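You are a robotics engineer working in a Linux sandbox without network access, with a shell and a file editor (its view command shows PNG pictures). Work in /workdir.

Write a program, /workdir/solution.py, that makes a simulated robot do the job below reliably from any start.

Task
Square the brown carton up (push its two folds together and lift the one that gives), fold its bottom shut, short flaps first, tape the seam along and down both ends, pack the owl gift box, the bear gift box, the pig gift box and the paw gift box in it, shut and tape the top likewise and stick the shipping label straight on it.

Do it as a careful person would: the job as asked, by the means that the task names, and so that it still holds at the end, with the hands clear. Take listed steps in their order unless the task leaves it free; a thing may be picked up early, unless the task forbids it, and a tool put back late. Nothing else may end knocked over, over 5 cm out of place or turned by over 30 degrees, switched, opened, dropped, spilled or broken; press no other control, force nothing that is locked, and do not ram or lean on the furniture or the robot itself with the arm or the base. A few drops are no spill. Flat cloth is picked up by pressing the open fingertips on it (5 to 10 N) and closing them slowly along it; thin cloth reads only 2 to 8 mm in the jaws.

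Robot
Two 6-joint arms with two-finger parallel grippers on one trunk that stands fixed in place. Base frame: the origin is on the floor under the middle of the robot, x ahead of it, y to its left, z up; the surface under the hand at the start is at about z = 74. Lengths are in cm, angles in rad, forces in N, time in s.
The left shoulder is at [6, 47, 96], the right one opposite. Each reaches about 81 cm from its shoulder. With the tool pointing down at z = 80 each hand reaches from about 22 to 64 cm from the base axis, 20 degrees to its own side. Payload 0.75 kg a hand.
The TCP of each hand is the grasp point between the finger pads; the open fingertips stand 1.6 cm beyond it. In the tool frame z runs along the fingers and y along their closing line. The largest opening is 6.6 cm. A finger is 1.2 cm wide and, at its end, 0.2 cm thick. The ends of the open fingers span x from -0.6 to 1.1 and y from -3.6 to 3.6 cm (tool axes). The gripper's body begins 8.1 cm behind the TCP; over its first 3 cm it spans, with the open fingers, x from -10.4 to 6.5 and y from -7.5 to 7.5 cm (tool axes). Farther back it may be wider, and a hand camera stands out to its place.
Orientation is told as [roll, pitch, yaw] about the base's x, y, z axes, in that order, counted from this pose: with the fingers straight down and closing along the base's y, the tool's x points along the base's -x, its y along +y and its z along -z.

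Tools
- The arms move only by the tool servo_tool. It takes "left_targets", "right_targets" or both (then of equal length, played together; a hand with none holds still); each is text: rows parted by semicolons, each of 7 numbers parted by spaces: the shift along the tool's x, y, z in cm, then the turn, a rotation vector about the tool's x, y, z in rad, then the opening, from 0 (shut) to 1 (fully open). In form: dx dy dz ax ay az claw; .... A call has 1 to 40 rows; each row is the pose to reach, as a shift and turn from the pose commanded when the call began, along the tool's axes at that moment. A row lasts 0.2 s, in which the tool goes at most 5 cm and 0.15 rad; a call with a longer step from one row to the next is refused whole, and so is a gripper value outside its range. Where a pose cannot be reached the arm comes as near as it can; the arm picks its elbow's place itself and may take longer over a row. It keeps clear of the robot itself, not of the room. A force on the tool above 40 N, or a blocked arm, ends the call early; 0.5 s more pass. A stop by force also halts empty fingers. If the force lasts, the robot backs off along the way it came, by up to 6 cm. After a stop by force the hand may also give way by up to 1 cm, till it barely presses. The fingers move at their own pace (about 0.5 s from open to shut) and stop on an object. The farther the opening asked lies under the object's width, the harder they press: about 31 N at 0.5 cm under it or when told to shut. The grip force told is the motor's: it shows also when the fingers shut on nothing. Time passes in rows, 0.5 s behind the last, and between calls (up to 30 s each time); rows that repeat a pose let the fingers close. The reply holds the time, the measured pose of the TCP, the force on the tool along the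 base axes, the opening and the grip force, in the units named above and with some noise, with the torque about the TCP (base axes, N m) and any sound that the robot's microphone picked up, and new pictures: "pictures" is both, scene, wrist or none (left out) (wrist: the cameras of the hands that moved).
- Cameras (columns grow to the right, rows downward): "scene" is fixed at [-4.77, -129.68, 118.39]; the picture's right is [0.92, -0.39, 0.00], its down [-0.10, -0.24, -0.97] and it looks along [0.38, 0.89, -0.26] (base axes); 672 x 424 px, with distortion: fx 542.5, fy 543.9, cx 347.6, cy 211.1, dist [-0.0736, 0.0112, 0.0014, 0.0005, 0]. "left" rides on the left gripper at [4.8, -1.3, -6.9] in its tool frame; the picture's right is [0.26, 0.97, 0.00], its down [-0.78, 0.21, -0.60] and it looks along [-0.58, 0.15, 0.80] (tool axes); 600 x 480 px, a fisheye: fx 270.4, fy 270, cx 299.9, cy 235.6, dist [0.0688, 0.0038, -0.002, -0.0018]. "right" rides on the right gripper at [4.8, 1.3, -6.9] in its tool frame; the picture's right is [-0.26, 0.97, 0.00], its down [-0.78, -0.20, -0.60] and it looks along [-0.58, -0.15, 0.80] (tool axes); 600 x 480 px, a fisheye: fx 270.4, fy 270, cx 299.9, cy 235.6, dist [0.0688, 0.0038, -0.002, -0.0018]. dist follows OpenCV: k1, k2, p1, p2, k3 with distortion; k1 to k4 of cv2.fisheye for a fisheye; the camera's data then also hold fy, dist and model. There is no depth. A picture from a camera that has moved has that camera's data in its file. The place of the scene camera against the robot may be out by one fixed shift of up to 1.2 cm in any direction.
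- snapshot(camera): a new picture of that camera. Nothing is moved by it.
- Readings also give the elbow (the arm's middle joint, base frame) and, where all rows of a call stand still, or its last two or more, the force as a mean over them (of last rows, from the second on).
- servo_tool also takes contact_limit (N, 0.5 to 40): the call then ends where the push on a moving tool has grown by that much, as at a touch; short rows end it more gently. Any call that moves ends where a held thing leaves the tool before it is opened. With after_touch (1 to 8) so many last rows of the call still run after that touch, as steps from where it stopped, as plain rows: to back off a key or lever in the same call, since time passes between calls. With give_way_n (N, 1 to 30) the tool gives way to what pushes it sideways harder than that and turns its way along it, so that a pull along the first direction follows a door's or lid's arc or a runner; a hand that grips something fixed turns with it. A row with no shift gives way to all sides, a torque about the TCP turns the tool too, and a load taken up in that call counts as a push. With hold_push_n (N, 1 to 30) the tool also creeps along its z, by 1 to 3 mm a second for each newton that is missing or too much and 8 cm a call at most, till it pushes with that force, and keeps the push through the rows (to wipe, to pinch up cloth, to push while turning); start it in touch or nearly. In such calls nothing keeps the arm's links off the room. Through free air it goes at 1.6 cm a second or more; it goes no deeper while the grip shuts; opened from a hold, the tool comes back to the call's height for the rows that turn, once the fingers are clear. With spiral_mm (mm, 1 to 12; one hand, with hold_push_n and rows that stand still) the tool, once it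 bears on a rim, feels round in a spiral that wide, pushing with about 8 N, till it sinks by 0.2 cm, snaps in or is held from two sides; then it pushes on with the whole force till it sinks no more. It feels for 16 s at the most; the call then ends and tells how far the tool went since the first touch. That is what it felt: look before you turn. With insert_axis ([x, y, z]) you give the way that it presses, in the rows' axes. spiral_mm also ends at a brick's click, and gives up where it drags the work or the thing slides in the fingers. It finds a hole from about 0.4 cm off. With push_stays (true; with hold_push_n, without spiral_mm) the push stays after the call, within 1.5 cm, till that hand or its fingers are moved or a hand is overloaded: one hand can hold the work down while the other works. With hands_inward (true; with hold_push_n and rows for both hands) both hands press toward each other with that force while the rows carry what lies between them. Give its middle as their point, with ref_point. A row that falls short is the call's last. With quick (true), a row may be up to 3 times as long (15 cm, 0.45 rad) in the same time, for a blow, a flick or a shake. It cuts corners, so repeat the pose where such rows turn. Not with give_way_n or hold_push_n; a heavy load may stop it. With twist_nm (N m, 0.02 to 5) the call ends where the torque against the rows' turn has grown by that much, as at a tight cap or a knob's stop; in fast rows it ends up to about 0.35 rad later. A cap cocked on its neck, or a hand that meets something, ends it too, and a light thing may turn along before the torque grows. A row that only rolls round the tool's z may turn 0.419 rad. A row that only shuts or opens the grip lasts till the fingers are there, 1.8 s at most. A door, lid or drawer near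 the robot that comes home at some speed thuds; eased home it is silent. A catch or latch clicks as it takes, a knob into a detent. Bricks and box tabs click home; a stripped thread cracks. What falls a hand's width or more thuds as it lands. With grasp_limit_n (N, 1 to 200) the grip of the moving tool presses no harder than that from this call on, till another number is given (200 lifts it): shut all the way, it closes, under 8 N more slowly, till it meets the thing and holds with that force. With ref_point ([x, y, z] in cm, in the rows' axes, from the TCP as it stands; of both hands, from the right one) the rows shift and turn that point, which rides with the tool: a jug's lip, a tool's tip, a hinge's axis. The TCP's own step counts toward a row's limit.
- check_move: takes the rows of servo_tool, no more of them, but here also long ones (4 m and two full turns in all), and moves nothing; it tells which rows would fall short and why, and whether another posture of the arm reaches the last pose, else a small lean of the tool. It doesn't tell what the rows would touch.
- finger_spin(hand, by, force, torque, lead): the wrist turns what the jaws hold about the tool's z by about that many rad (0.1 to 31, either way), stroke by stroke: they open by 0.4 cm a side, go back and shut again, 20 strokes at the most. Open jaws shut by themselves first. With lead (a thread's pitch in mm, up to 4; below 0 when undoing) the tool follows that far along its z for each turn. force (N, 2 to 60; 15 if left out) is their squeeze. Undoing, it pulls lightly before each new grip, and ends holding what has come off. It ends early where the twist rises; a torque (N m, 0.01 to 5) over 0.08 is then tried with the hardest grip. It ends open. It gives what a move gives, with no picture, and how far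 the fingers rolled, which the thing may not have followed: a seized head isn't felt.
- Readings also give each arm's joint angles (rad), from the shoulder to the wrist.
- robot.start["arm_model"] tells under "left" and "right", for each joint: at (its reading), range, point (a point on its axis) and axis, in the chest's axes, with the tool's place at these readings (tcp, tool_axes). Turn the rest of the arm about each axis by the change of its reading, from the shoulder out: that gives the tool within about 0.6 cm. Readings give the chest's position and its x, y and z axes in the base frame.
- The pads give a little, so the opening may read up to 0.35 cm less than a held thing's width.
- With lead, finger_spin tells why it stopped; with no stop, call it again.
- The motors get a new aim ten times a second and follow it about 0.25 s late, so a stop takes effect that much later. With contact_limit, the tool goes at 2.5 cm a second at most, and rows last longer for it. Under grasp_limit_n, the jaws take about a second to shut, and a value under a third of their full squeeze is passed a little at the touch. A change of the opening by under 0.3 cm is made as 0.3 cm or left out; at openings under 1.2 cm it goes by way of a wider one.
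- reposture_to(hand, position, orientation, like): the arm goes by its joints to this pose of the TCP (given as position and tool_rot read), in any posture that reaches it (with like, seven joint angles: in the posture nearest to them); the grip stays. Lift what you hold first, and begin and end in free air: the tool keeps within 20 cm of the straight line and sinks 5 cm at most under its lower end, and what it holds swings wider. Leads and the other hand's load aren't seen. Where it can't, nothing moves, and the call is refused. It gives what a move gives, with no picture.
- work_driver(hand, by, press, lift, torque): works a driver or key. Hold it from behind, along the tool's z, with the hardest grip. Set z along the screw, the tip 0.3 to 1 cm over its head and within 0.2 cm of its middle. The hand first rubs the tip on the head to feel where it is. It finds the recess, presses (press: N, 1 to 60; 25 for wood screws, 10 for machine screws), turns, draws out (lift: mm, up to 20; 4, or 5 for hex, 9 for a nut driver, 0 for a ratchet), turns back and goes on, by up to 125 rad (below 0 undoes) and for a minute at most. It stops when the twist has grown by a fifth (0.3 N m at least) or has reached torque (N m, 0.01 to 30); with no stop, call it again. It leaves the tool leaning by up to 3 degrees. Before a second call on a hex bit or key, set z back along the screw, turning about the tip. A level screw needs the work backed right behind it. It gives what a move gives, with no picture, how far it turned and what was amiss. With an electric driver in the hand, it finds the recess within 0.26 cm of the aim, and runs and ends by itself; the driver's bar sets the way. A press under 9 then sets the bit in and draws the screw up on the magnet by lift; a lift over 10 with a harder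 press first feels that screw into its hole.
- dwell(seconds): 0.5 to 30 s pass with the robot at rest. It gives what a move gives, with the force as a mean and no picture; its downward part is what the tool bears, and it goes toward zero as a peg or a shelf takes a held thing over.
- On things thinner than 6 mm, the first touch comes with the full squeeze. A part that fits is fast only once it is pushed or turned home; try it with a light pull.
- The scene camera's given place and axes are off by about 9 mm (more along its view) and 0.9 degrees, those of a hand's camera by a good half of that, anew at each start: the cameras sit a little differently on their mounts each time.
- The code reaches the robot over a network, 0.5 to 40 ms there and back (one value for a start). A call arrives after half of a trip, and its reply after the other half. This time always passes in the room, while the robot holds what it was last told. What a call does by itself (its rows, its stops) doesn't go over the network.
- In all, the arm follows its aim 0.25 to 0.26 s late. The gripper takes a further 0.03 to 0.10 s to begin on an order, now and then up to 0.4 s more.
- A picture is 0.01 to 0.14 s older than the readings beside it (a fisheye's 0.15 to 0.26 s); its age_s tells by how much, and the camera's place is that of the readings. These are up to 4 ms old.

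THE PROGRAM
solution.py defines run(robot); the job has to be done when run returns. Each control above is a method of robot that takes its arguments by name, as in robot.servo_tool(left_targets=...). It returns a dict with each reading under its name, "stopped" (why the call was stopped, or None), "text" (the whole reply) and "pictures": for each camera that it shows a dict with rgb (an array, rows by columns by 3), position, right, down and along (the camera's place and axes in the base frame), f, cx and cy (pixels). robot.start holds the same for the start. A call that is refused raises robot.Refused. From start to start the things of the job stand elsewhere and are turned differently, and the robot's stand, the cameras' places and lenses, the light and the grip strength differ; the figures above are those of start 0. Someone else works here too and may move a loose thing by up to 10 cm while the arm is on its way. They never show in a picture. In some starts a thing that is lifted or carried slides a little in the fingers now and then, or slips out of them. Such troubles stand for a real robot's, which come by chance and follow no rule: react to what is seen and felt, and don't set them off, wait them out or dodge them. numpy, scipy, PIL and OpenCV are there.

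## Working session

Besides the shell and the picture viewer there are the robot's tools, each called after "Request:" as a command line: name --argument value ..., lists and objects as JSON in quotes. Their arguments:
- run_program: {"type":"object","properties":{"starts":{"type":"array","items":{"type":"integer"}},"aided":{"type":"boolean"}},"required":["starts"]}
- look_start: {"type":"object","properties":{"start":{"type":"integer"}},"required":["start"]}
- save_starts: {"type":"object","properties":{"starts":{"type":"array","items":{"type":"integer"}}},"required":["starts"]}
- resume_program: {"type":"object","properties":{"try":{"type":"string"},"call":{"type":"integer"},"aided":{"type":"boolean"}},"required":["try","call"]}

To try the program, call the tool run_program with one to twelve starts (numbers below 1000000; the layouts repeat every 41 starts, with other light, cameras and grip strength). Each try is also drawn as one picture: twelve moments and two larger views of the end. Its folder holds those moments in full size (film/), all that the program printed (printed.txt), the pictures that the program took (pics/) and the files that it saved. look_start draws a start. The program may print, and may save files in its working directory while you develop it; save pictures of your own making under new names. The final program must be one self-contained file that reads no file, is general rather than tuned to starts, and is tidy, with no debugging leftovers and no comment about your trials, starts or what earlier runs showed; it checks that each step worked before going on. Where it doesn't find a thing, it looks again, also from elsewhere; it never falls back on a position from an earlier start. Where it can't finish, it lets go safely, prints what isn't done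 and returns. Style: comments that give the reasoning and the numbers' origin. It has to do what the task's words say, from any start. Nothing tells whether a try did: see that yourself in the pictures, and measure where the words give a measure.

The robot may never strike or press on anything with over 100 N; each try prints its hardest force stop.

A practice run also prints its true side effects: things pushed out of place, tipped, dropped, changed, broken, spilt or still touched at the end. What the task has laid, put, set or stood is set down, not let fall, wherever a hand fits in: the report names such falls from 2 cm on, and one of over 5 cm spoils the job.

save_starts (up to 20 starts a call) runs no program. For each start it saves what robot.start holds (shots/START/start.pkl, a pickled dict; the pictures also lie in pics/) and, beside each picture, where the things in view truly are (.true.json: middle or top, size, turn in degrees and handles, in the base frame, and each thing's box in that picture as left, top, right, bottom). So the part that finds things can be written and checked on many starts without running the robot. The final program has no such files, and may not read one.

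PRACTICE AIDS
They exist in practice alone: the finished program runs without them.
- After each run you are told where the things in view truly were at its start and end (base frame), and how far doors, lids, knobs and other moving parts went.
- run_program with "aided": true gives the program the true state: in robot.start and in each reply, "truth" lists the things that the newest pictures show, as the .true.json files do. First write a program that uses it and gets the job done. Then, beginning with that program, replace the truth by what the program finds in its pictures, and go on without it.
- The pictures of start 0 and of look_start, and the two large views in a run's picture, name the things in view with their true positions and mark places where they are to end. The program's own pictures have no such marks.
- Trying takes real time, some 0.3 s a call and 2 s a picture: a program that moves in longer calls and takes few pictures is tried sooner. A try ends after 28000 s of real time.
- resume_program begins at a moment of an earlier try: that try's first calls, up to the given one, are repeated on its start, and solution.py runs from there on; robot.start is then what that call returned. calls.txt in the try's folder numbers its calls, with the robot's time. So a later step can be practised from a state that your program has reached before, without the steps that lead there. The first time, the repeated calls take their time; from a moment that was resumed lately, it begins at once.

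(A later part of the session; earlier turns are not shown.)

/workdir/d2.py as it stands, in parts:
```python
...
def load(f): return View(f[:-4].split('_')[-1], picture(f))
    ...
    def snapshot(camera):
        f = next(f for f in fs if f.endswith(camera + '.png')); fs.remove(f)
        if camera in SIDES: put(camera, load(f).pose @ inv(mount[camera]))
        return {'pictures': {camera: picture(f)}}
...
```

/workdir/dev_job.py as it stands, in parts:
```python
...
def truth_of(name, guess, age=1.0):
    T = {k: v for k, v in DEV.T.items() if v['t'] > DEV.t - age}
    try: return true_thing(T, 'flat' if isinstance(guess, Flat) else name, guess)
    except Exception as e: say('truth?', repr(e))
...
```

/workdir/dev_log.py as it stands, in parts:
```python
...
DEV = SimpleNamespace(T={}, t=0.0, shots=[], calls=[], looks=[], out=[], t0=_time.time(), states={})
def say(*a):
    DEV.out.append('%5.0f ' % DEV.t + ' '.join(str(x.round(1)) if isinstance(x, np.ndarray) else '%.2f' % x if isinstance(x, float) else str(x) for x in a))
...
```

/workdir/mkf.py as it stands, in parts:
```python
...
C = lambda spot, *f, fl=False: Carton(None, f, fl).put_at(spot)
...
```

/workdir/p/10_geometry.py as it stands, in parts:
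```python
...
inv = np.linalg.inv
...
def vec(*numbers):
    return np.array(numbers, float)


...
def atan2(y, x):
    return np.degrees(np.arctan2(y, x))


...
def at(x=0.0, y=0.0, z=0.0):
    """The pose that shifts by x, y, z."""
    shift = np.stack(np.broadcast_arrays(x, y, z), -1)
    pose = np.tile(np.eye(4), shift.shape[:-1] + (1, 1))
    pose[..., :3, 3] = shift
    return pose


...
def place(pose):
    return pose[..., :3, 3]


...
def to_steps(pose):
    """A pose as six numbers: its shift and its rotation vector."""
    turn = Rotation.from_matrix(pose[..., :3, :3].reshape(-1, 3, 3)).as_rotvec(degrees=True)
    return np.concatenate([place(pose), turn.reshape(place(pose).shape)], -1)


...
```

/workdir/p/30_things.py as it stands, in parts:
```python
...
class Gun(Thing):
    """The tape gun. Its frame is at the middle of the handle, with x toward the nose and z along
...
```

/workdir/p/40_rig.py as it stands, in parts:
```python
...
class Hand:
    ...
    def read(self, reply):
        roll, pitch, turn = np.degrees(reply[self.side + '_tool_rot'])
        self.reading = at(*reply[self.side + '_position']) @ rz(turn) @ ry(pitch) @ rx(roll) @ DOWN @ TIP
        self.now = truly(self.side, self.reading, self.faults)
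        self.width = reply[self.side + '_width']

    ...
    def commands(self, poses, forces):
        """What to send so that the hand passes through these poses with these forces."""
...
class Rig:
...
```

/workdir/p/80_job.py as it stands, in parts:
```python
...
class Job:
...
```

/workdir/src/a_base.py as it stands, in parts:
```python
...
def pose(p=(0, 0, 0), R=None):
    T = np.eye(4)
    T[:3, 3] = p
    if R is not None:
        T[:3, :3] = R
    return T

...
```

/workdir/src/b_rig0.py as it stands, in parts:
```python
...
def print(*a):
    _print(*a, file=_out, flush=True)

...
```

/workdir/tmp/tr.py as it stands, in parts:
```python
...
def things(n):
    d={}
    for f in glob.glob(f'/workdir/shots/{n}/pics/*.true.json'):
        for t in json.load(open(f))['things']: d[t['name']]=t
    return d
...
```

```bash
cd /workdir && sed -n 1,214p p/60_eyes.py
```

```text
# ---- Finding things

# The bounds of each thing's colour less the table's, measured under many lights.
WHITE = (-0.26, 0.0, 0.3), (0.02, 0.22, 9)
PAINTS = {'carton': ((-0.1, -0.9, -1.5), (0.45, -0.09, 1)), 'gun': ((0.42, -0.2, -2), (9, 0.3, 1)),
          'feeder': WHITE, 'label': WHITE,
          'owl': ((-9, 0.0, -2), (-0.27, 0.22, 1)), 'bear': ((-0.2, -9, -1), (0.16, -0.29, 1)),
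          'pig': ((0.05, 0.07, -0.6), (0.36, 0.2, 1)), 'paw': ((-0.08, 0.22, -1.2), (0.3, 9, 1))}

# How far off a thing may be: shifts and turns, and for a carton also its skew and its four flaps.
ON_TABLE = vec(1.2, 1.2, 0.03, 0.1, 0.1, 6)
ASKEW = vec(1.2, 1.2, 1, 2.5, 2.5, 6)  # as it seems before the robot is calibrated
STANDING = vec(1.2, 1.2, 0.15, 0.7, 0.7, 5, 3, 12, 12, 12, 12)
LYING = vec(1.5, 2.5, 0.3, 0.2, 0.2, 6, 8, 3, 3, 3, 3)
IN_HAND = vec(0.4, 0.15, 0.4, 1.5, 7, 1.5)
# How far off the robot may be: a camera on its mount, each joint's zero and the arm's foot; and
# what the joints' play adds to that in any one picture.
MOUNT = {'scene': vec(0.7, 0.7, 1.1, 0.7, 0.7, 0.7), **dict.fromkeys(SIDES, vec(0.3, 0.3, 0.4, 0.4, 0.4, 0.4))}
FAULTS = vec(1.2, 1.2, 1.2, 3, 2, 2, 0.6, 0.6, 0.6)
PLAY = {'scene': vec(0.15, 0.15, 0.15, 0.06, 0.06, 0.06), **dict.fromkeys(SIDES, vec(0.15, 0.15, 0.15, 0.3, 0.3, 0.3))}

Guess = namedtuple('Guess', 'merit thing')  # a merit of 1 is what a right guess usually has


def best_of(*guesses):
    return max(guesses, key=lambda guess: guess.merit)


def shown(view, mask, thing, poses, scale=1.0):
    """For each pose, the share of the thing's painted parts that lies on the mask. What can't be
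    seen counts a third."""
    points = np.vstack([apply(part.pose, part.half * lattice(
        *(np.linspace(-0.8, 0.8, int(1.2 + np.sqrt(1.5 * h))) for h in part.half))) for part in thing.painted])
    points = points.mean(0) + scale * (points - points.mean(0))
    return view.sample(np.where(view.clear, mask - 1 / 3, 0), view.project(apply(poses, points))).mean(-1) + 1 / 3


def expected(thing):
    """The thing as it should be, and how far from that it may be."""
    if not isinstance(thing, Carton):
        return thing, ON_TABLE if thing.upright else ASKEW
    if not thing.upright:
        return thing, LYING
    thing = thing.put_at(thing)
    if thing.flaps[list(LONG)].min() > 80:
        return thing.with_flaps(SHORT + LONG, 90), np.r_[STANDING[:7], np.ones(4)]
    return thing, STANDING


def around(thing, distance, angle):
    x, y, _ = thing.middle[:, None] + np.arange(-distance, distance + 1)
    return x, y, np.arange(-angle, angle + 1, 10)


def colour_matches(view, mask, thing, xs, ys, turns):
    """Poses near patches of the thing's colour, and how well each matches: a patch should fill
    the thing's shape, but not the shape enlarged."""
    middle = thing.middle
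    spots = lattice(xs, ys, [middle[2]])
    spots = spots[view.sample(ndimage.maximum_filter(mask, 15), view.project(spots)) > 0.5]
    poses = (at(*spots.T)[:, None] @ rz(turns) @ at(*-middle) @ thing.pose).reshape(-1, 4, 4)
    return poses, np.concatenate([2 * shown(view, mask, thing, some) - shown(view, mask, thing, some, 1.5)
                                  for some in np.array_split(poses, len(poses) // 9000 + 1)])


def likely_poses(poses, scores):
    """The best few that aren't alike."""
    for _ in range(8):
        if scores.max(initial=0) > 0.5:
            best = poses[scores.argmax()]
            scores[(norm(place(poses) - place(best)) < 5) & (np.abs(wrap(yaw(poses) - yaw(best))) < 19)] = 0
            yield best


class Eyes:
    def __init__(self, rig):
        self.rig, self.scene = rig, rig.scene
        self.mounts = dict.fromkeys(MOUNT, np.zeros(6))
        self.views, self.casts = [], {}

    def view(self, camera):
        picture = self.rig.robot.snapshot(camera=camera)['pictures'][camera]
        view = View(camera, picture, np.vstack([hand.bulk() for hand in self.rig.hands.values()]))
        view.given, view.reading = view.pose, camera in SIDES and self.rig.hands[camera].reading
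        view.pose = self.true_camera(view, {})
        return view

    def true_camera(self, view, changes):
        """Where a picture was taken from, by the calibration with these changes."""
        camera = view.camera
        pose = view.given @ from_steps(self.mounts[camera] + changes.get((camera, 'mount'), 0) + changes.get(view, 0))
        if camera not in SIDES:
            return pose
        faults = self.rig.hands[camera].faults + changes.get((camera, 'faults'), 0)
        return truly(camera, view.reading, faults) @ inv(view.reading) @ pose

    @lru_cache(maxsize=8)
    def mask(self, view, name):
        """The pixels of a thing's colour. A gift box is a white patch with a rim of its own colour;
        that and the label are filled in where they bear print."""
        def painted(paint):
            return (cv2.inRange(view.colour, *PAINTS[paint] + self.casts[view.camera]) > 0) & view.clear

        own, white = painted(name), painted('label')
        mask = np.float32(own)
        if name not in ('carton', 'gun'):
            patches = ndimage.label(ndimage.binary_closing(own | white, iterations=2))[0]
            sizes, owns, whites = (np.bincount(patches.ravel(), np.ravel(part)) for part in (patches > 0, own, white))
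            mask[:] = 0
            for patch in np.flatnonzero((sizes > 100) & (owns > 0.04 * sizes) & (whites > 0.1 * sizes)):
                hull = cv2.convexHull(cv2.findNonZero(np.uint8(patches == patch)))
                inside = cv2.fillConvexPoly(0 * mask, hull, 1)
                wider, rim = cv2.dilate(inside, None, iterations=3) > 0, inside > cv2.erode(inside, None, iterations=3)
                gift = max(GIFT_SIZES, key=lambda paint: painted(paint)[wider].sum())
                if name not in GIFT_SIZES or name == gift and own[rim].mean() > 0.07:
                    mask = np.maximum(mask, inside)
        return cv2.GaussianBlur(mask, (0, 0), 2)

    def tried(self, views, name, thing, doubt, frame=None):
        """How good a guess turns out, by its edges and its colour, and the thing as fitted.

        Each picture's evidence is kept apart, so that it can be taken anew once the others have
        narrowed the search.
        """
        varied = partial(thing.varied, frame=at(*place(thing.pose)) if frame is None else frame)
        evidence, sight, match = {None: (np.diag(doubt ** -2.0), 0 * doubt)}, {}, {}
        for view in views + views * (len(views) > 1):
            evidence.pop(view, None)
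            weight, pull = map(sum, zip(*evidence.values()))
            mean, spread, sight[view], match[view] = fit_outline(
                view, lambda values: (view.pose @ from_steps(values[:6]), varied(values[6:])),
                self.scene.blocks(name), np.r_[np.zeros(6), np.linalg.solve(weight, pull)],
                block_diag(np.diag(PLAY[view.camera] ** 2), inv(weight)), self.rig.random)
            if match[view] > 0.35:
                sure = inv(spread[6:, 6:])
                evidence[view] = sure - weight, sure @ mean[6:] - pull
        thing = varied(np.linalg.solve(*map(sum, zip(*evidence.values()))))
        seen = sum(sight.values())
        agreement = sum(sight[view] * match[view] for view in views) / max(seen, 0.4 + 0.5 * seen)
        colour = max(shown(view, self.mask(view, name), thing, thing.pose) for view in views)
        return Guess(agreement / thing.CLEAR * min(0.7 + 0.5 * colour, 1), thing)

    def checked(self, views, name, thing, doubt):
        """Tries a guess, and for an open carton also what its flaps tell by themselves."""
        guess = self.tried(views, name, thing, doubt)
        other = swung(views, guess.thing, self.scene.blocks(name)) if doubt is STANDING else guess.thing
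        return guess if other is guess.thing else best_of(guess, self.tried(views, name, other, doubt))

    def searched(self, view, name, thing, doubt, *grid):
        poses = likely_poses(*colour_matches(view, self.mask(view, name), thing, *grid))
        return best_of(Guess(0, thing), *(self.tried([view], name, thing.but(pose=pose), doubt) for pose in poses))

    def most_backed(self, name, guesses):
        """Two edges in one picture can mislead, so the colours in all the pictures have a say."""
        masks = {view: self.mask(view, name) for view in self.views}
        return max(guesses, key=lambda guess: guess.merit > 0.55 and guess.merit + sum(
            colour_matches(view, mask, guess.thing, *around(guess.thing, 6, 10))[1].max(initial=1 / 3)
            for view, mask in masks.items()) / 2)

    def glance(self, name, *cameras, or_else=(), within=16):
        """Finds a thing anew from where the cameras are, also if someone has moved it. `or_else`
        are other shapes that it may have, such as the one it had before a step."""
        guises = [expected(thing) for thing in (self.scene.things[name], *or_else)]
        self.rig.wait(0.5)  # pictures are up to 0.3 s old
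        views = [self.view(camera) for camera in cameras]
        for view, hand in itertools.product(views, self.rig.hands.values()):
            load = moved(hand.now, hand.load.bulk)
            view.clear &= ~view.covered_by(balls(load[:, :3], load[:, 3] + 0.5))
        guess, *others = (self.checked(views, name, *guise) for guise in guises)
        guess = best_of(guess, *(other._replace(merit=other.merit - 0.06) for other in others))
        for (thing, doubt), view in itertools.product(guises, views):
            if guess.merit < thing.SURE:
                alone = best_of(self.tried([view], name, thing, doubt),
                                self.searched(view, name, thing, doubt, *around(thing, within, thing.PERIOD / 2)))
                guess = best_of(guess, self.checked(views, name, alone.thing, doubt))
                if view is views[0]:  # from the others it may be hidden by something foreign
                    guess = best_of(guess, alone._replace(merit=alone.merit - 0.15))
        if guess.merit > 0.7:
            self.scene.things[name] = guess.thing
        return guess.merit > 0.7

    def aim(self, side, target, distance, slope, azimuth=None):
        plan = plan_look(self.scene, self.rig.hands[side], self.rig.hands[OTHER[side]].bulk(),
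                         target, distance, slope, azimuth)
        if plan.room > 0.5:
            self.rig.travel(side, plan.path[0], 1.0)
        return plan.choice.azimuth

    def find(self, name, side, distance=26, slope=65, or_else=()):
        """Goes to look at a thing; where it isn't found, from farther off and from elsewhere."""
        target = self.scene.things[name].middle
        self.rig.rest(OTHER[side])
        azimuth = None
        for farther, turn in ((0, 50), (8, -100), (12, 50), (16, 0)):
            azimuth = self.aim(side, target, distance + farther, slope, azimuth) + turn
            if self.glance(name, side, 'scene', or_else=or_else, within=18 + farther):
                return self.scene.things[name]
        raise Trouble(f'the {name} is not found')

    def grip_on(self, side, name, thing, *cameras):
        """Sees how a thing sits in the fingers. Returns the hand's pose in the thing's frame."""
        self.rig.wait(0.5)
        hand, views = self.rig.hands[side], [self.view(camera) for camera in cameras]
        pads, guess = hand.now @ inv(PAD), Guess(0.6, thing.but(pose=hand.now @ inv(hand.load.grip)))
        for swivel in (0, -12, 12, -24, 24, -36, 36):
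            if guess.merit < 0.85:
                held = thing.but(pose=pads @ ry(swivel) @ PAD @ inv(hand.load.grip))
                guess = best_of(guess, self.tried(views, name, held, IN_HAND, pads))
        hand.hold(thing, inv(guess.thing.pose) @ hand.now)
        return hand.load.grip

    def sees_paint(self, name, side):
        """Whether a thing's colour is still where it was."""
        self.rig.wait(0.5)
```

```bash
cd /workdir && export OMP_NUM_THREADS=1 OPENBLAS_NUM_THREADS=1 && cat truth.py && cat > add_tape.py <<'EOF'

_send0 = Rig.send
def gun_told(G, F):
    g = inv(F) @ G; R = g[:3, :3]
    return np.r_[place(g @ at(*Gun.ROLLER))], np.r_[atan2(-R[0, 0], -R[2, 0]), np.degrees(np.arcsin(R[2, 2])), np.degrees(np.arcsin(R[0, 2]))].round().astype(int)
def send_traced(self, commands, **limits):
    f = sys._getframe(); names = []
    while f: names.append(f.f_code.co_name); f = f.f_back
    if names[1:3] != ['move', 'roll']: return _send0(self, commands, **limits)
    n = len(commands[LEFT])
    for a in range(0, n, 6):
        b = a + 6
        try: _send0(self, {s: c[a:b] for s, c in commands.items()}, **limits)
        finally:
            last = DEV.calls[-1][0]
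            self.robot.snapshot(camera='scene'); self.robot.snapshot(camera='right'); C = self.scene.things['carton']; tr = truth_of('carton', C) or C
            G = self.right.now @ inv(self.right.load.grip); tg = truth_of('gun', Gun(G))
            say(' r%d' % b, 'C', to_steps(inv(C.pose) @ tr.pose)[[0, 1, 2, 5]], 'bel', *gun_told(G, C.pose), 'true', *(gun_told(tg.pose, tr.pose) if tg else ()), 'L', place(inv(tr.pose) @ self.left.now), 'F', *[(-vec(*last[s + '_wrist_force']) @ C.pose[:3, :3]).round().astype(int) for s in (RIGHT, LEFT)])
    return False
import sys
Rig.send = send_traced
def attempt1(self, title, step):
    try: step(); return True
    except self.troubles as t: print(t); return False
Job.attempt = attempt1
EOF
python3 mkf.py 121 212 611 16 16 'C(taping,100,100,55,55,fl=True)' add_tape.py
```

```text
def true_thing(T, name, guess=None):
    """The true Thing from a dict of truth entries, or None."""
    from scipy.optimize import least_squares
    def unit(v): return np.asarray(v, float) / norm(np.asarray(v, float))
    if name in GIFT_SIZES:
        t = T.get(name + ' gift box')
        return t and Gift(at(*t['centre']) @ rz(t['yaw']), t['size'])
    if name == 'feeder':
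        t = T.get('shipping label')
        return t and Feeder(at(*t['centre']) @ rz(t['yaw'] + 90) @ at(-5.7))
    if name == 'label':
        t = T.get('shipping label')
        return t and Label(at(*t['centre']) @ rz(t['yaw'] + 90) @ at(-5.7))
    if name == 'gun':
        t = T.get('red tape gun')
        if not t: return None
        if t['tilt'] < 3: return Gun(at(*t['centre'][:2], 76.9) @ rz(t['yaw']) @ at(-9.33, -1.73))
        def res(p):
            G = guess.pose @ from_steps(p); u = G[:3, 0]
            return np.r_[(place(G) - t['handles'][0]) / .03, (place(G @ at(9.33, 1.73)) - t['centre']) / .03, (np.degrees(np.arccos(np.clip(G[2, 2], -1, 1))) - t['tilt']) / .3, wrap(yaw(G) - t['yaw']) / .3 * min(1, 8 * np.hypot(*u[:2]))]
        return Gun(guess.pose @ from_steps(least_squares(res, np.zeros(6)).x))
    if name == 'flat':
        t = T.get('brown carton inside')
        if not t: return None
        a = t['yaw'] + 90
        w = T.get('brown carton back wall')
        if w: d = np.subtract(w['centre'], w['pivot']); a = (a + atan2(d[1], d[0]) - 90) / 2
        return Flat(at(*t['top'][:2], 74) @ rz(a) @ at(4.5))
    if name == 'carton':
        W = {s: T.get(f'brown carton {s} wall') for s in ('left', 'right', 'back')}
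        s = 'right' if W['right'] else 'left'
        w = W[s]
        if not w: return None
        th = w['now']; x = -unit(w['axis']); d = unit(np.subtract(w['centre'], w['pivot']))
        if s == 'left': d = -d
        y = -Rotation.from_rotvec(x * np.radians(th - 1.25)).apply(d)
        if W['left'] and W['right']: y = unit(np.subtract(W['left']['centre'], W['right']['centre']))
        z = unit(np.cross(x, y)); y = np.cross(z, x)
        mid = np.mean([W[k]['centre'] for k in SIDES], 0) if W['left'] and W['right'] else np.array(w['centre']) + (11.17 if s == 'right' else -11.17) * y
        end = 'top' if guess.floored else 'bottom'
        kz = x if guess.floored else -x
        kx = y if y @ guess.pose[:3, 0] > 0 else -y
        K = at(*mid + 5.05 * kz); K[:3, :3] = np.column_stack([kx, np.cross(kz, kx), kz])
        names = (['left', 'right'] if kx @ y > 0 else ['right', 'left']) + (['front', 'back'] if K[:3, 1] @ z > 0 else ['back', 'front'])
        flaps = [T.get(f'brown carton {n} {end} flap', {'now': g})['now'] for n, g in zip(names, guess.flaps)]
        e = K[:3, :3].T @ (-cos(th) * y + sin(th) * z)
        return Carton(K, flaps, guess.floored, wrap(atan2(e[1], e[0]) - 90, 180))
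_ranked = Scene.ranked
def ranked(self, side, paths, claw, blocks, choices, cost=0.0, load=NOTHING, beside=NOTHING, enough=2.0, count=1):
    import sys
    plans = _ranked(self, side, paths, claw, blocks, choices, cost, load, beside, enough, count)
    fr = sys._getframe(1)
    while fr and not fr.f_code.co_name.startswith('plan_'): fr = fr.f_back
    name = fr.f_code.co_name[5:] if fr else '?'
    for p in plans:
        def why(p=p):
            q, span = posture(side, p.path); r = []
            J = np.minimum(q - JOINT_LOW, JOINT_HIGH - q) / 4; i, j = np.unravel_index(J.argmin(), J.shape); r.append((J.min(), f'q{j + 1}@{i}'))
            r.append(((REACH - span).min(), f'reach@{span.argmax()}'))
            if np.abs(np.diff(q, axis=0)).max(initial=0) > 120: r.append((-9, 'jump'))
            bl = [b for b in blocks if b.pose.ndim < 4]
            g = np.stack([self.gaps(p.swept[:, [k]], bl) for k in range(p.swept.shape[1])]); k, i, j = np.unravel_index(g.argmin(), g.shape)
            part = 'arm' if k < 13 else 'finger' if k < 35 else 'cam' if k == 35 else 'rail' if k < 46 else 'body' if k < 52 else 'dummy' if k < 55 else 'load'
            what = ['foreign', 'table', 'bench', 'post', 'foot', 'foot'][j] if j < 6 else 'x'.join('%.0f' % (2 * h) for h in bl[j - 6].half)
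            r.append((g.min(), f'{part}-{what}@{i}'))
            r.append((gap_to_itself(p.swept, load).min(), 'self')); g = gap_between(p.swept, beside); r.append((g.min(), f'beside@{g.argmin()}'))
            return min(r)
        p.choice._why = why; p.choice._name = name
    return plans
Scene.ranked = ranked
def tell(p, opts=True):
    r, w = p.choice._why()
    return f"{p.choice._name}/{p.side[0]} {p.room:.1f} {w if r < p.room + .01 else 'other'}" + (' ' + ' '.join(f'{k[:4]}={v:g}' for k, v in vars(p.choice).items() if k[0] != '_') if opts else '')
folding [ 36.  -10.   92.1] 143 skew 0.0 flaps [0. 0. 0. 0.] taping [ 36.  -10.   92.1] 143 skew 0.0 flaps [0. 0. 0. 0.] packing [34.   6.  84.3] 95 skew 0.0 flaps [-20. -20. -45. -45.]
```

Request:
resume_program --try "121_start212" --call 611 --aided true

```text
start 212: the program ran to its end; ended at 1521 s after 155 calls; force stops 0; side effects: none; picture: runs/122_start212/film.png
truly, at the start (base frame, cm): brown carton middle [41.5, -18.0, 74.2], turned -90.0 degrees; owl gift box middle [45.4, 19.7, 76.1], turned 169.0 degrees; brown carton inside top [37.0, -18.0, 82.3], turned -90.0 degrees; bear gift box middle [30.8, 16.7, 75.6], turned 104.0 degrees; pig gift box middle [44.1, -1.3, 75.7], turned 10.0 degrees; paw gift box middle [41.7, 8.1, 75.4], turned -12.0 degrees; shipping label middle [53.5, 6.5, 81.5], turned -90.0 degrees; brown carton left wall middle [41.5, -15.0, 74.8], turned to 2.0 degrees (shut 90.0, open 0.0); brown carton left bottom flap middle [32.8, -15.0, 74.8], turned to 0.0 degrees (shut 90.0, open 0.0); brown carton front bottom flap middle [32.4, -18.0, 74.2], turned to 0.0 degrees (shut 90.0, open 0.0); brown carton left top flap middle [50.2, -15.0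, 74.8], turned to 0.0 degrees (shut 90.0, open 0.0); brown carton front top flap middle [50.6, -18.0, 74.2], turned to 0.0 degrees (shut 90.0, open 0.0); brown carton back wall middle [41.5, -34.0, 75.1], turned to 178.0 degrees (shut 90.0, open 0.0); brown carton back bottom flap middle [32.4, -34.0, 75.1], turned to 0.0 degrees (shut 90.0, open 0.0); label feeder middle [56.1, 6.5, 77.7], turned -90.0 degrees; brown carton right wall middle [41.5, -37.0, 74.5], turned to 2.0 degrees (shut 90.0, open 0.0)
truly, at the end (base frame, cm): brown carton middle [30.9, -15.9, 79.2], turned 142.0 degrees; shipping label middle [53.5, 6.5, 81.5], turned -90.0 degrees; little owl middle [31.5, 46.0, 75.9], turned -90.0 degrees; picket fence middle [39.5, 47.5, 75.9], turned -90.0 degrees; brown carton front top flap middle [33.4, -12.7, 84.3], turned to 90.8 degrees (shut 90.0, open 0.0); brown carton left top flap middle [41.7, -13.8, 83.3], turned to 98.8 degrees (shut 90.0, open 0.0); picket fence middle [47.0, 46.0, 75.9], turned -90.0 degrees; brown carton left wall middle [44.8, -16.4, 79.2], turned to 90.6 degrees (shut 90.0, open 0.0); brown carton back top flap middle [38.6, -6.3, 84.3], turned to 90.7 degrees (shut 90.0, open 0.0); brown carton right top flap middle [30.3, -5.1, 83.3], turned to 99.3 degrees (shut 90.0, open 0.0); red tape gun middle [45.7, -61.3, 76.9], turned 13.0 degrees; cottage roof middle [51.0, 60.5, 78.3], turned -90.0 degrees
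truly, parts that move: brown carton left wall turns from 90 (shut) to 0 (open) degrees: 2 at the start, 2 to 135 on the way, 90.6 at the end; brown carton left bottom flap turns from 90 (shut) to 0 (open) degrees: 0 at the start, 0 to 150 on the way, 89.7 at the end; brown carton front bottom flap turns from 90 (shut) to 0 (open) degrees: 0 at the start, -51.6 to 90.6 on the way, 90 at the end; brown carton left top flap turns from 90 (shut) to 0 (open) degrees: 0 at the start, -37.9 to 157.3 on the way, 98.8 at the end; brown carton front top flap turns from 90 (shut) to 0 (open) degrees: 0 at the start, -81.6 to 90.9 on the way, 90.8 at the end; brown carton back wall turns from 90 (shut) to 0 (open) degrees: 178 at the start, 45 to 178 on the way, 89.4 at the end; brown carton back bottom flap turns from 90 (shut) to 0 (open) degrees: 0 at the start, -33.5 to 90.7 on the way, 90 at the end; brown carton right wall turns from 90 (shut) to 0 (open) degrees: 2 at the start, 2 to 135 on the way, 90.6 at the end
Done.
```

```bash
cd /workdir && cat $(ls -d runs/* | tail -1)/out.txt
```

```text
 1346 == 16 tape the top
 1352 #0 see gun rs 1.21 err [0.4 0.5 0.  0.5]
 1360 #1 see gun rs 1.27 err [0.5 0.4 0.  0.8]
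 1365   width 2.17 miss [ 0.2 -0.2  0. ]
 1372 #2 see carton ls 1.05 err [-0.2  0.3  0.1 -0.1] [ 0 -1  3  1  0] true [ 36.1  -9.6  84.2 141.9] [-1 97 96 54 54]
 1379   press left [0.  0.  0.1]
 1380 #3 BAD carton ls 0.95 err [-0.2  0.7  0.1 -0.1] [ 0 -7 -6 -1 -1] true [ 36.1  -9.6  84.2 141.9] [-1 97 96 91 91]
 1381 #4 grip gun 1.05 [ 0.   0.   0.1  1.1 -0.5  0.1] roller err [0.6 1.1 7.8]
 1390 #5 grip gun 0.99 [ 0.   0.1 -0.1 -0.6 -0.2 -0.2] roller err [ 0.1  0.2 -0.3]
 1392  r6 C [-0.6  0.3 -0.1 -0.1] bel [-14.3  -0.3  -3.2] [-37   0   0] true [-13.8  -0.2  -2.9] [-37   0  -1] L [ 6.3 -0.5  0.5] F [-4 -4  4] [  7  -3 -26]
 1394 heard rip
 1394  r12 C [-0.5  0.3 -0.1  0.3] bel [-12.6   0.1  -4.3] [-40   0   0] true [-12.5  -0.1  -4.4] [-39   0   0] L [ 6.2 -0.5  0.5] F [9 3 5] [  3  -4 -23]
 1395  r18 C [-0.4  0.4 -0.1  0.1] bel [-12.3   0.3  -4.1] [-40   0  -1] true [-12.6   0.   -4.7] [-37   0   0] L [ 6.2 -0.5  0.5] F [11  1  6] [  0  -3 -21]
 1397  r6 C [-0.4  0.4 -0.1  0.1] bel [-11.8   0.4  -3.3] [-39   0  -1] true [-12.7  -0.1  -4.6] [-34   0   0] L [ 6.2 -0.5  0.5] F [10  4  5] [  0  -2 -21]
 1398 heard rip
 1398  r12 C [-0.4  0.4 -0.1  0.1] bel [-11.7   0.4  -2.2] [-39   0  -1] true [-12.6  -0.   -3.3] [-33   0   0] L [ 6.2 -0.5  0.5] F [10  2  7] [ -1  -2 -21]
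 1400  r18 C [-0.4  0.4 -0.1  0.1] bel [-11.7   0.4  -1.2] [-37   0  -1] true [-12.6  -0.1  -2.4] [-32   0   0] L [ 6.2 -0.5  0.5] F [10  3  6] [ -1  -2 -22]
 1402 heard rip
 1402  r24 C [-0.4  0.4 -0.1  0.1] bel [-11.6   0.4  -0.5] [-36   0  -1] true [-12.7  -0.1  -1.8] [-30   0   0] L [ 6.2 -0.5  0.5] F [11  1  6] [ -1  -3 -23]
 1404  r30 C [-0.4  0.4 -0.1  0.1] bel [-11.5   0.3   0.4] [-35   0  -1] true [-12.7  -0.2  -0.9] [-28   0   0] L [ 6.2 -0.5  0.5] F [10  3  5] [ -2  -2 -21]
 1405  r36 C [-0.4  0.4 -0.1  0.1] bel [-11.5   0.2   0.6] [-34   0  -1] true [-12.5  -0.3  -0.5] [-29   0   0] L [ 6.2 -0.5  0.5] F [11  2  6] [ -2  -3 -23]
 1407 heard rip
 1407  r6 C [-0.4  0.4 -0.1  0.1] bel [-9.5 -0.7  2.5] [-30   1   0] true [-9.4 -1.2  2.3] [-29   1   2] L [ 6.2 -0.5  0.5] F [3 3 4] [  3  -2 -26]
 1408  r12 C [-0.4  0.4 -0.1  0.1] bel [-9.5 -0.6  1.5] [-20   1   0] true [-9.3 -1.1  1.4] [-19   0   0] L [ 6.2 -0.5  0.5] F [3 4 2] [  3  -3 -26]
 1410 heard rip
 1410  r18 C [-0.4  0.4 -0.1  0.1] bel [-9.9 -0.4  1.1] [-12   0   0] true [-9.  -1.2  1.4] [-13  -1   1] L [ 6.2 -0.5  0.5] F [ 3  3 -6] [  4  -3 -24]
 1412  r24 C [-0.4  0.4 -0.1  0.1] bel [-8.9 -0.2  1. ] [-7  0  0] true [-7.7 -1.1  1.5] [-10  -1   3] L [ 6.2 -0.5  0.5] F [  2   1 -12] [  6  -5 -19]
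 1414 heard rip
 1414  r30 C [-0.4  0.4 -0.1  0.1] bel [-6.  -0.1  1. ] [-4  0  0] true [-4.9 -0.9  1.4] [-7 -1  1] L [ 6.2 -0.5  0.5] F [  3   1 -11] [  6  -4 -21]
 1416 heard rip
 1416  r36 C [-0.4  0.4 -0.1  0.1] bel [-3.3  0.1  1. ] [-2  1  0] true [-2.  -0.7  1.4] [-4 -1  0] L [ 6.2 -0.5  0.5] F [  3   0 -14] [  5  -3 -20]
 1417 heard rip
 1417  r42 C [-0.4  0.4 -0.1  0.1] bel [-2.4  0.1  1.1] [-1  1  0] true [-1.2 -0.8  1.4] [-3 -1  1] L [ 6.2 -0.5  0.5] F [  2   1 -12] [  5  -4 -21]
 1428   press left [0.  0.  0.2]
 1429 heard rip
 1429  r6 C [-0.4  0.3 -0.1  0.3] bel [-0.6 -0.1  1.1] [4 0 1] true [ 0.7 -0.9  1.3] [ 1 -1  1] L [ 1.  -6.   0.7] F [  2   1 -16] [  2  -1 -21]
 1431 heard rip
 1431  r12 C [-0.4  0.3 -0.1  0.3] bel [ 1.4 -0.   1.1] [8 0 1] true [ 2.6 -1.   1.4] [ 6 -1  5] L [ 1.  -6.   0.7] F [  1  -2 -14] [ -1  -1 -22]
 1433  r18 C [-0.4  0.3 -0.1  0.3] bel [ 2.7 -0.5  1.2] [14  0  0] true [ 3.2 -1.3  1.4] [14 -1  1] L [ 1.  -6.   0.7] F [  2  -4 -16] [ -1   0 -22]
 1435 heard rip
 1435  r24 C [-0.4  0.3 -0.1  0.3] bel [ 4.4 -0.6  0.9] [20  0 -1] true [ 4.  -1.4  1.4] [23 -1  0] L [ 0.9 -6.   0.7] F [  3  -1 -14] [ -2   0 -22]
 1436  r30 C [-0.4  0.3 -0.1  0.3] bel [ 6.1 -0.6  0.5] [27  1 -2] true [ 5.2 -1.5  1.3] [32  0 -2] L [ 0.9 -6.   0.7] F [  4  -2 -11] [ -3   0 -22]
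 1438 heard rip
 1438  r36 C [-0.4  0.3 -0.1  0.3] bel [ 8.3 -0.6  0.4] [32  1 -2] true [ 7.4 -1.5  1.3] [37 -1 -1] L [ 0.9 -6.   0.7] F [  3  -2 -11] [ -2   0 -22]
 1440 heard rip
 1440  r42 C [-0.4  0.3 -0.1  0.3] bel [10.3 -0.6  0.2] [38  1 -2] true [ 9.4 -1.6  1.4] [43 -1 -1] L [ 0.9 -6.   0.7] F [ 3 -1 -7] [ -3   0 -22]
 1442 heard rip
 1442  r48 C [-0.4  0.3 -0.1  0.3] bel [13.4 -0.1 -1.2] [39  0  1] true [14.7 -1.2 -1.4] [36 -1  0] L [ 0.9 -6.   0.7] F [ 2 -2  5] [  2   0 -23]
 1444  r54 C [-0.4  0.3 -0.1  0.3] bel [13.7 -0.2  0.2] [46  0  1] true [14.8 -1.4 -0.1] [44 -1  0] L [ 0.9 -6.   0.7] F [ 3 -3  4] [  1   0 -24]
 1446  r60 C [-0.4  0.3 -0.1  0.3] bel [13.8 -0.3 -1.2] [51  0  1] true [14.8 -1.4 -1.4] [49  0 -1] L [ 0.9 -6.   0.7] F [ 4 -1  4] [  0  -1 -23]
 1447 heard rip
 1447  r66 C [-0.4  0.4 -0.1  0.1] bel [11.4  0.2 -1.7] [57  1  2] true [12.5 -0.9 -2.2] [55  0  1] L [ 1.3 -5.5  0.7] F [-5  0  3] [  3   0 -23]
 1449 heard rip
 1449  r72 C [-0.4  0.4 -0.1  0.1] bel [10.5  0.3 -3.2] [62  0  3] true [12.5 -1.  -4.8] [55 -1  1] L [ 1.7 -5.   0.7] F [-5 -3  3] [  1   0 -23]
 1450 heard snap, rip
 1450  r78 C [-0.4  0.4 -0.1  0.1] bel [10.6  0.3 -4. ] [63  0  3] true [12.7 -1.  -5.8] [56 -1  1] L [ 1.7 -5.   0.7] F [-6 -2  2] [  2  -1 -23]
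 1452 heard rip
 1452  r6 C [-0.4  0.4 -0.1  0.1] bel [10.2  0.1 -4.5] [51  1  2] true [12.6 -1.2 -5.9] [44  0  0] L [ 1.6 -5.2  0.7] F [-6  3  5] [  1   0 -24]
 1453 heard snap
 1453  r6 C [-0.4  0.4 -0.1  0.1] bel [10.3  0.1 -4.5] [43  1  2] true [12.8 -1.2 -5.6] [36  0  0] L [ 1.6 -5.2  0.7] F [-6  3  5] [  2   0 -24]
 1455  r6 C [-0.4  0.4 -0.1  0.1] bel [16.  -0.5 -2.3] [28  1  0] true [18.3 -1.8 -2.7] [23 -1  0] L [ 1.2 -5.7  0.7] F [-3  3  4] [  0   0 -24]
 1457  r12 C [-0.4  0.4 -0.1  0.1] bel [15.7 -0.5  4.2] [11  0  0] true [17.7 -1.8  4.3] [ 7 -2  0] L [ 1.2 -5.7  0.7] F [-2  3  5] [  0   0 -23]
 1479 #6 grip gun 1.06 [ 0.1  0.1 -0.1 -0.8 -4.9 -0.5] roller err [0.3 0.5 0.3]
 1498 #7 see carton rs 0.89 err [-0.1  0.1  0.2  0.7] [ -1 -10  -9   2   2] true [ 36.   -9.5  84.2 141.9] [-1 99 99 91 91]
 1513 #8 see carton ls 0.85 err [-0.2  0.5  0.1  0.3] [ 0 -9 -9 -1  0] true [ 36.   -9.5  84.2 141.9] [-1 99 99 91 91]
 1521 real 1802 s, 69 calls, 87 pictures
```

```bash
cd /workdir && export OMP_NUM_THREADS=1 OPENBLAS_NUM_THREADS=1; awk '$1>=300 && $1<=325 {printf "%s:%s:%s ", $1, $2, substr($4,1,2)}' runs/121_start208/calls.txt; python3 - <<'EOF'
s = open('/workdir/add_tape.py').read()
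s = s.replace("self.robot.snapshot(camera='right'); C", "self.robot.snapshot(camera='right'); b >= n and self.left.claw > .5 and self.robot.snapshot(camera='left'); C")
open('/workdir/add_tape.py', 'w').write(s)
EOF
python3 mkf.py 121 208 323 7 7 'C(taping,90,90,55,55)' add_tape.py
```

```text
300:678.1:sn 301:678.2:sn 302:692.5:se 303:695.7:se 304:696.7:dw 305:696.7:sn 306:696.8:sn 307:700.0:se 308:701.1:dw 309:701.1:sn 310:701.1:sn 311:703.8:se 312:705.3:se 313:710.5:se 314:712.2:se 315:714.0:se 316:715.7:se 317:716.7:dw 318:716.8:sn 319:716.8:sn 320:719.4:se 321:720.5:dw 322:720.5:sn 323:720.5:sn 324:722.9:se 325:723.9:dw folding [ 36.  -10.   92.1] 143 skew 0.0 flaps [0. 0. 0. 0.] taping [ 36.  -10.   92.1] 143 skew 0.0 flaps [0. 0. 0. 0.] packing [34.   6.  84.3] 95 skew 0.0 flaps [-20. -20. -45. -45.]
```

Request:
resume_program --try "121_start208" --call 323 --aided true

```text
start 208: the program ran to its end; ended at 883 s after 166 calls; force stops 0; side effects: none; picture: runs/123_start208/film.png
truly, at the start (base frame, cm): brown carton middle [40.9, -13.5, 74.2], turned -101.0 degrees; owl gift box middle [32.9, 21.6, 76.1], turned -75.0 degrees; brown carton inside top [36.6, -12.7, 82.3], turned -101.0 degrees; bear gift box middle [44.7, 23.4, 75.6], turned -155.0 degrees; pig gift box middle [41.6, 9.2, 75.7], turned 67.0 degrees; paw gift box middle [30.1, 8.1, 75.4], turned -163.0 degrees; shipping label middle [60.6, 5.4, 81.5], turned -90.0 degrees; brown carton left bottom flap middle [32.9, -8.9, 74.8], turned to 0.0 degrees (shut 90.0, open 0.0); brown carton front bottom flap middle [32.0, -11.8, 74.2], turned to 0.0 degrees (shut 90.0, open 0.0); brown carton left wall middle [41.5, -10.6, 74.8], turned to 2.0 degrees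 (shut 90.0, open 0.0); brown carton back bottom flap middle [29.0, -27.5, 75.1], turned to 0.0 degrees (shut 90.0, open 0.0); brown carton back wall middle [37.9, -29.2, 75.1], turned to 178.0 degrees (shut 90.0, open 0.0); brown carton left top flap middle [50.1, -12.2, 74.8], turned to 0.0 degrees (shut 90.0, open 0.0); brown carton front top flap middle [49.9, -15.3, 74.2], turned to 0.0 degrees (shut 90.0, open 0.0); brown carton back top flap middle [46.9, -31.0, 75.1], turned to 0.0 degrees (shut 90.0, open 0.0)
truly, at the end (base frame, cm): brown carton middle [33.0, 9.1, 87.1], turned 167.0 degrees; owl gift box middle [41.4, 36.3, 76.1], turned -80.0 degrees; brown carton inside top [31.1, 1.1, 91.6], turned 167.0 degrees; bear gift box middle [53.3, 18.3, 75.6], turned 81.0 degrees; pig gift box middle [55.1, 30.3, 75.7], turned 51.0 degrees; paw gift box middle [53.5, 42.2, 75.4], turned 140.0 degrees; shipping label middle [60.6, 5.4, 81.5], turned -90.0 degrees; little owl middle [31.5, 51.0, 75.9], turned -90.0 degrees; picket fence middle [39.5, 52.5, 75.9], turned -90.0 degrees; brown carton front bottom flap middle [32.0, 5.1, 92.2], turned to 90.2 degrees (shut 90.0, open 0.0); brown carton back wall middle [28.9, -6.8, 87.1], turned to 91.2 degrees (shut 90.0, open 0.0); brown carton back bottom flap middle [29.8, -2.8, 92.2], turned to 90.3 degrees (shut 90.0, open 0.0); picket fence middle [47.0, 51.0, 75.9], turned -90.0 degrees; brown carton right bottom flap middle [24.0, 2.7, 91.7], turned to 91.0 degrees (shut 90.0, open 0.0); red tape gun middle [51.2, -49.5, 76.9], turned 34.0 degrees; brown carton right wall middle [20.1, 3.7, 87.1], turned to 88.8 degrees (shut 90.0, open 0.0)
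truly, parts that move: brown carton left bottom flap turns from 90 (shut) to 0 (open) degrees: 0 at the start, 0 to 149.8 on the way, 90.9 at the end; brown carton front bottom flap turns from 90 (shut) to 0 (open) degrees: 0 at the start, -45.3 to 90.5 on the way, 90.2 at the end; brown carton left wall turns from 90 (shut) to 0 (open) degrees: 2 at the start, 2 to 135 on the way, 88.8 at the end; brown carton back bottom flap turns from 90 (shut) to 0 (open) degrees: 0 at the start, -34.2 to 90.5 on the way, 90.3 at the end; brown carton back wall turns from 90 (shut) to 0 (open) degrees: 178 at the start, 45 to 178 on the way, 91.2 at the end; brown carton left top flap turns from 90 (shut) to 0 (open) degrees: 0 at the start, 0 to 0 on the way, 0 at the end; brown carton front top flap turns from 90 (shut) to 0 (open) degrees: 0 at the start, -0.6 to 6.5 on the way, 1.5 at the end; brown carton back top flap turns from 90 (shut) to 0 (open) degrees: 0 at the start, -7.9 to 2.1 on the way, -0.8 at the end
the tape has not stuck all along
Not done: tape the bottom
```

```bash
cd /workdir && grep -v "heard rip$" $(ls -d runs/* | tail -1)/out.txt
```

```text
  720 == 7 tape the bottom
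  722 #0 see gun rs 1.19 err [-0.   0.1 -0.   0.2]
  726 #1 see gun rs 1.21 err [-0.  0. -0.  0.]
  730   width 2.17 miss [ 0.2 -0.1 -0. ]
  737 #2 see carton ls 1.02 err [ 0.2 -0.1  0.1 -0.2] [-1 -2  1  1  0] true [ 36.3 -10.4  92.1 143. ] [ 0 91 91 53 53]
  744   press left [0.  0.  0.1]
  745 #3 see carton ls 0.91 err [ 0.3 -0.1  0.   0.1] [ 0 -3 -3 -1 -1] true [ 36.5 -10.2  92.1 142.9] [ 0 93 93 90 90]
  746 #4 grip gun 0.97 [-0.4  0.   0.3  0.3 -8.8  1.2] roller err [-0.   0.  -0.1]
  756 #5 grip gun 0.94 [ 0.3  0.1 -0.   0.5 -5.1 -1. ] roller err [ 0.5  0.  -0.4]
  758  r6 C [ 0.2  0.1 -0.  -0.2] bel [-14.7  -0.3  -2.8] [-36   0   0] true [-14.5  -0.1  -2.5] [-37   1  -1] L [ 5.9 -0.6  0.5] F [-4 -4  6] [  2  -1 -30]
  760  r12 C [ 0.2 -0.1 -0.   0.4] bel [-12.6  -0.3  -4.7] [-40   1   0] true [-12.6   0.5  -4.5] [-41   1  -1] L [ 5.9 -0.5  0.5] F [9 6 3] [  1  -2 -25]
  761  r18 C [ 0.2 -0.  -0.  -0.1] bel [-12.2   0.1  -4.5] [-41   1   0] true [-12.6   0.3  -4.9] [-39   2  -1] L [ 5.9 -0.6  0.5] F [11  6  2] [ -2  -1 -24]
  762  r6 C [ 0.2 -0.  -0.  -0.1] bel [-11.5  -0.   -3.5] [-40   1   0] true [-12.6   0.   -4.5] [-36   3   1] L [ 5.9 -0.6  0.5] F [9 4 5] [ -3  -2 -25]
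  764  r12 C [ 0.2 -0.  -0.  -0.1] bel [-11.5  -0.   -2.1] [-39   1   0] true [-12.5   0.2  -3.1] [-35   2   0] L [ 5.9 -0.6  0.5] F [6 0 6] [ -2  -1 -25]
  766  r18 C [ 0.2 -0.1 -0.   0.5] bel [-11.5   0.   -1.3] [-37   1   0] true [-12.5   0.4  -2.2] [-33   2   1] L [ 5.9 -0.5  0.5] F [6 1 5] [ -3  -2 -26]
  768  r24 C [ 0.2 -0.1 -0.   0.5] bel [-11.5   0.   -0.5] [-36   1   0] true [-12.6   0.4  -1.5] [-32   2   1] L [ 5.9 -0.5  0.5] F [9 3 6] [ -3  -1 -26]
  770  r30 C [ 0.2 -0.1 -0.   0.5] bel [-11.4  -0.    0.7] [-35   1   0] true [-12.7   0.3  -0.2] [-30   2   1] L [ 5.9 -0.5  0.5] F [6 0 6] [ -2  -2 -25]
  771  r36 C [ 0.2 -0.1 -0.   0.5] bel [-10.6  -0.4   1.8] [-35   1   1] true [-11.7  -0.1   1. ] [-31   2   2] L [ 5.9 -0.5  0.5] F [10  5 -2] [ -1  -2 -23]
  772  r6 C [ 0.2 -0.1 -0.   0.5] bel [-10.2  -0.9   2.1] [-29   1   0] true [-11.2  -0.4   1.5] [-26   2   0] L [ 5.9 -0.5  0.5] F [3 4 3] [ -2  -2 -27]
  774  r12 C [ 0.2 -0.1 -0.   0.5] bel [-10.5  -0.6   1.6] [-20   0   0] true [-11.1  -0.4   1.4] [-19   1   1] L [ 5.9 -0.5  0.5] F [5 4 0] [  0  -1 -25]
  776  r18 C [ 0.2 -0.1 -0.   0.5] bel [-11.4  -0.3   0.9] [-11   0   0] true [-12.1  -0.1   0.7] [-9  1  2] L [ 5.9 -0.5  0.5] F [ 5  2 -6] [  2  -1 -23]
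  778  r24 C [ 0.2 -0.1 -0.   0.5] bel [-11.9   1.3  -1.8] [-5  3 -2] true [-12.6   1.5  -1.9] [-3  4  0] L [ 5.9 -0.5  0.5] F [7 4 2] [  2  -2 -25]
  780  r30 C [ 0.2 -0.  -0.   0.5] bel [-11.2   1.8  -1.8] [ 0  4 -2] true [-12.4   1.7  -1.9] [4 4 0] L [ 6.  -0.5  0.5] F [11  4  2] [  1  -2 -28]
  781  r36 C [ 0.5  0.3  0.1 -0.5] bel [-10.6   2.2  -1.7] [ 5  4 -2] true [-12.7   1.8  -2.1] [10  5 -2] L [ 5.9 -0.5  0.5] F [14  5  2] [ -2  -2 -29]
  783  r42 C [ 0.5  0.4  0.1 -0.1] bel [-9.4  2.2 -1.8] [ 6  5 -2] true [-13.    4.5  -1.7] [ 15  14 -16] L [ 5.9 -0.6  0.5] F [14  5  2] [ -4  -1 -31]
  787 heard snap
  793   press left [0.  0.  0.2]
  795  r6 C [11.4 -5.4 -0.  23.8] bel [ 0.2  1.4 -1.9] [4 5 0] true [-6.2 11.9 -2. ] [-1  8 22] L [-9.5  3.8  0.7] F [0 4 2] [ -1   1 -23]
  797  r12 C [11.5 -5.8 -0.  23.6] bel [ 1.7  1.5 -2. ] [9 5 0] true [-4.9 11.4 -2.2] [ 4  7 25] L [-9.5  4.1  0.7] F [1 1 3] [ -4   0 -20]
  799  r18 C [11.7 -6.  -0.  24.3] bel [ 3.7  1.6 -1.8] [13  5  1] true [-2.8 11.7 -1.8] [ 7  9 24] L [-9.7  4.5  0.7] F [ 1 -5  6] [  0   0 -20]
  801  r24 C [11.8 -6.3 -0.  23.6] bel [ 5.9  1.3 -1.8] [17  4  1] true [-0.3 11.8 -1.7] [10 12 25] L [-9.7  4.7  0.7] F [ 3 -6  5] [ -1   0 -21]
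  802  r30 C [11.8 -6.3 -0.  23.6] bel [ 7.7  0.9 -1.9] [23  3  1] true [ 1.8 12.1 -1.5] [15 15 27] L [-9.7  4.8  0.6] F [ 3 -6  5] [ -1   0 -20]
  804  r36 C [11.8 -6.3 -0.  24.5] bel [ 9.7  0.6 -1.6] [29  2  1] true [ 4.2 11.8 -1.1] [19 16 31] L [-9.7  4.8  0.6] F [ 4 -4  5] [ -1   0 -21]
  806  r42 C [11.8 -6.3 -0.  24.3] bel [11.4  0.4 -1.6] [35  2  1] true [ 6.4 11.9 -0.8] [24 18 34] L [-9.7  4.9  0.6] F [ 5 -6  4] [  1   0 -20]
  808  r48 C [11.9 -6.4 -0.  24.2] bel [12.7 -0.  -0.9] [40  1  1] true [ 7.9 11.5 -0.2] [28 18 35] L [-9.7  4.9  0.6] F [ 4 -6  4] [  1  -1 -23]
  810  r54 C [11.8 -6.2 -0.  23.8] bel [13.4 -0.4  0.6] [46  0  0] true [ 8.4 10.8  1. ] [35 16 36] L [-9.7  4.7  0.6] F [ 4 -4  6] [  2   1 -25]
  811  r60 C [11.8 -6.2 -0.  23.8] bel [13.4 -0.5 -0.1] [52  1  0] true [ 8.7 11.4  0.6] [42 16 39] L [-9.7  4.7  0.6] F [ 2 -1  0] [  1  -1 -24]
  813  r66 C [11.7 -6.  -0.  23.8] bel [11.1 -0.5 -1.6] [57  1  2] true [ 7.7 12.6 -0.8] [44 16 45] L [-9.3  4.7  0.6] F [-1  0  2] [  2   0 -24]
  815  r72 C [11.5 -5.6 -0.  23.8] bel [ 7.6  0.2 -2. ] [64  2  5] true [ 5.2 14.  -1.2] [51 15 49] L [-8.5  4.6  0.7] F [ 1 -2  2] [  1   1 -26]
  816  r78 C [11.5 -5.6 -0.  23.8] bel [ 7.3  0.3 -2.1] [68  3  4] true [ 5.  14.4 -1.1] [59 14 51] L [-8.5  4.6  0.7] F [ 3 -4 -2] [  2  -1 -24]
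  818  r6 C [11.6 -5.8 -0.  23.8] bel [ 8.6 -0.1 -3.5] [52  2  2] true [ 5.6 14.3 -1.8] [39 20 45] L [-8.7  4.6  0.7] F [-3  4  1] [  0   0 -24]
  819  r6 C [11.6 -5.8 -0.  23.8] bel [ 9.  -0.1 -4. ] [44  2  2] true [ 5.9 14.1 -2.2] [28 23 41] L [-8.7  4.6  0.7] F [-4  4  3] [ -1  -1 -24]
  821  r6 C [11.5 -5.6 -0.  23.8] bel [ 9.  -0.3 -4.2] [35  1  2] true [ 5.8 13.7 -2.5] [19 25 37] L [-8.8  4.4  0.7] F [-3  4  3] [  0  -1 -24]
  822  r6 C [11.5 -5.6 -0.  23.8] bel [ 9.  -0.2 -4.3] [27  2  1] true [ 5.4 13.9 -2.2] [11 27 33] L [-8.8  4.4  0.7] F [-2  4  3] [ -1   0 -24]
  824  r6 C [11.9 -6.6 -0.  23.8] bel [16.8 -0.4 -4.3] [36  0  0] true [13.2 12.3 -2.4] [20 25 37] L [-9.5  5.2  0.6] F [ 4 -4  5] [ -2   1 -24]
  826  r12 C [11.5 -5.6 -0.  23.8] bel [16.1 -0.7  1. ] [19  0  0] true [11.9 11.4  3.4] [ 3 30 28] L [-9.5  4.2  0.7] F [0 1 6] [ -2   0 -25]
  827  r18 C [11.5 -5.6 -0.  23.8] bel [15.7 -0.7  4.4] [11  0  0] true [11.2 11.8  7. ] [-4 31 24] L [-9.5  4.2  0.7] F [0 0 6] [ -1  -1 -24]
  847 #6 grip gun 1.03 [ 0.4  0.   0.4  0.6 -0.9  0.8] roller err [-0.2  0.1 -0.6]
  866 #7 see carton rs 1.00 err [ 0.4 -0.1  0.2 -1.2] [ 1  0  0  0 -1] true [ 30.9   1.1  92.1 167.2] [-1 90 91 90 90]
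  866   sees_tape 0.60 ('right', -1)
  878 #8 see carton ls 0.92 err [ 0.2 -0.1  0.1 -0.7] [ 0 -1 -1 -1  0] true [ 31.    1.2  92.1 167.2] [-1 91 91 90 90]
  878   sees_tape 0.20 ('left', 1)
  878 TROUBLE the tape has not stuck all along < tape:2519
  882 real 964 s, 71 calls, 96 pictures
```

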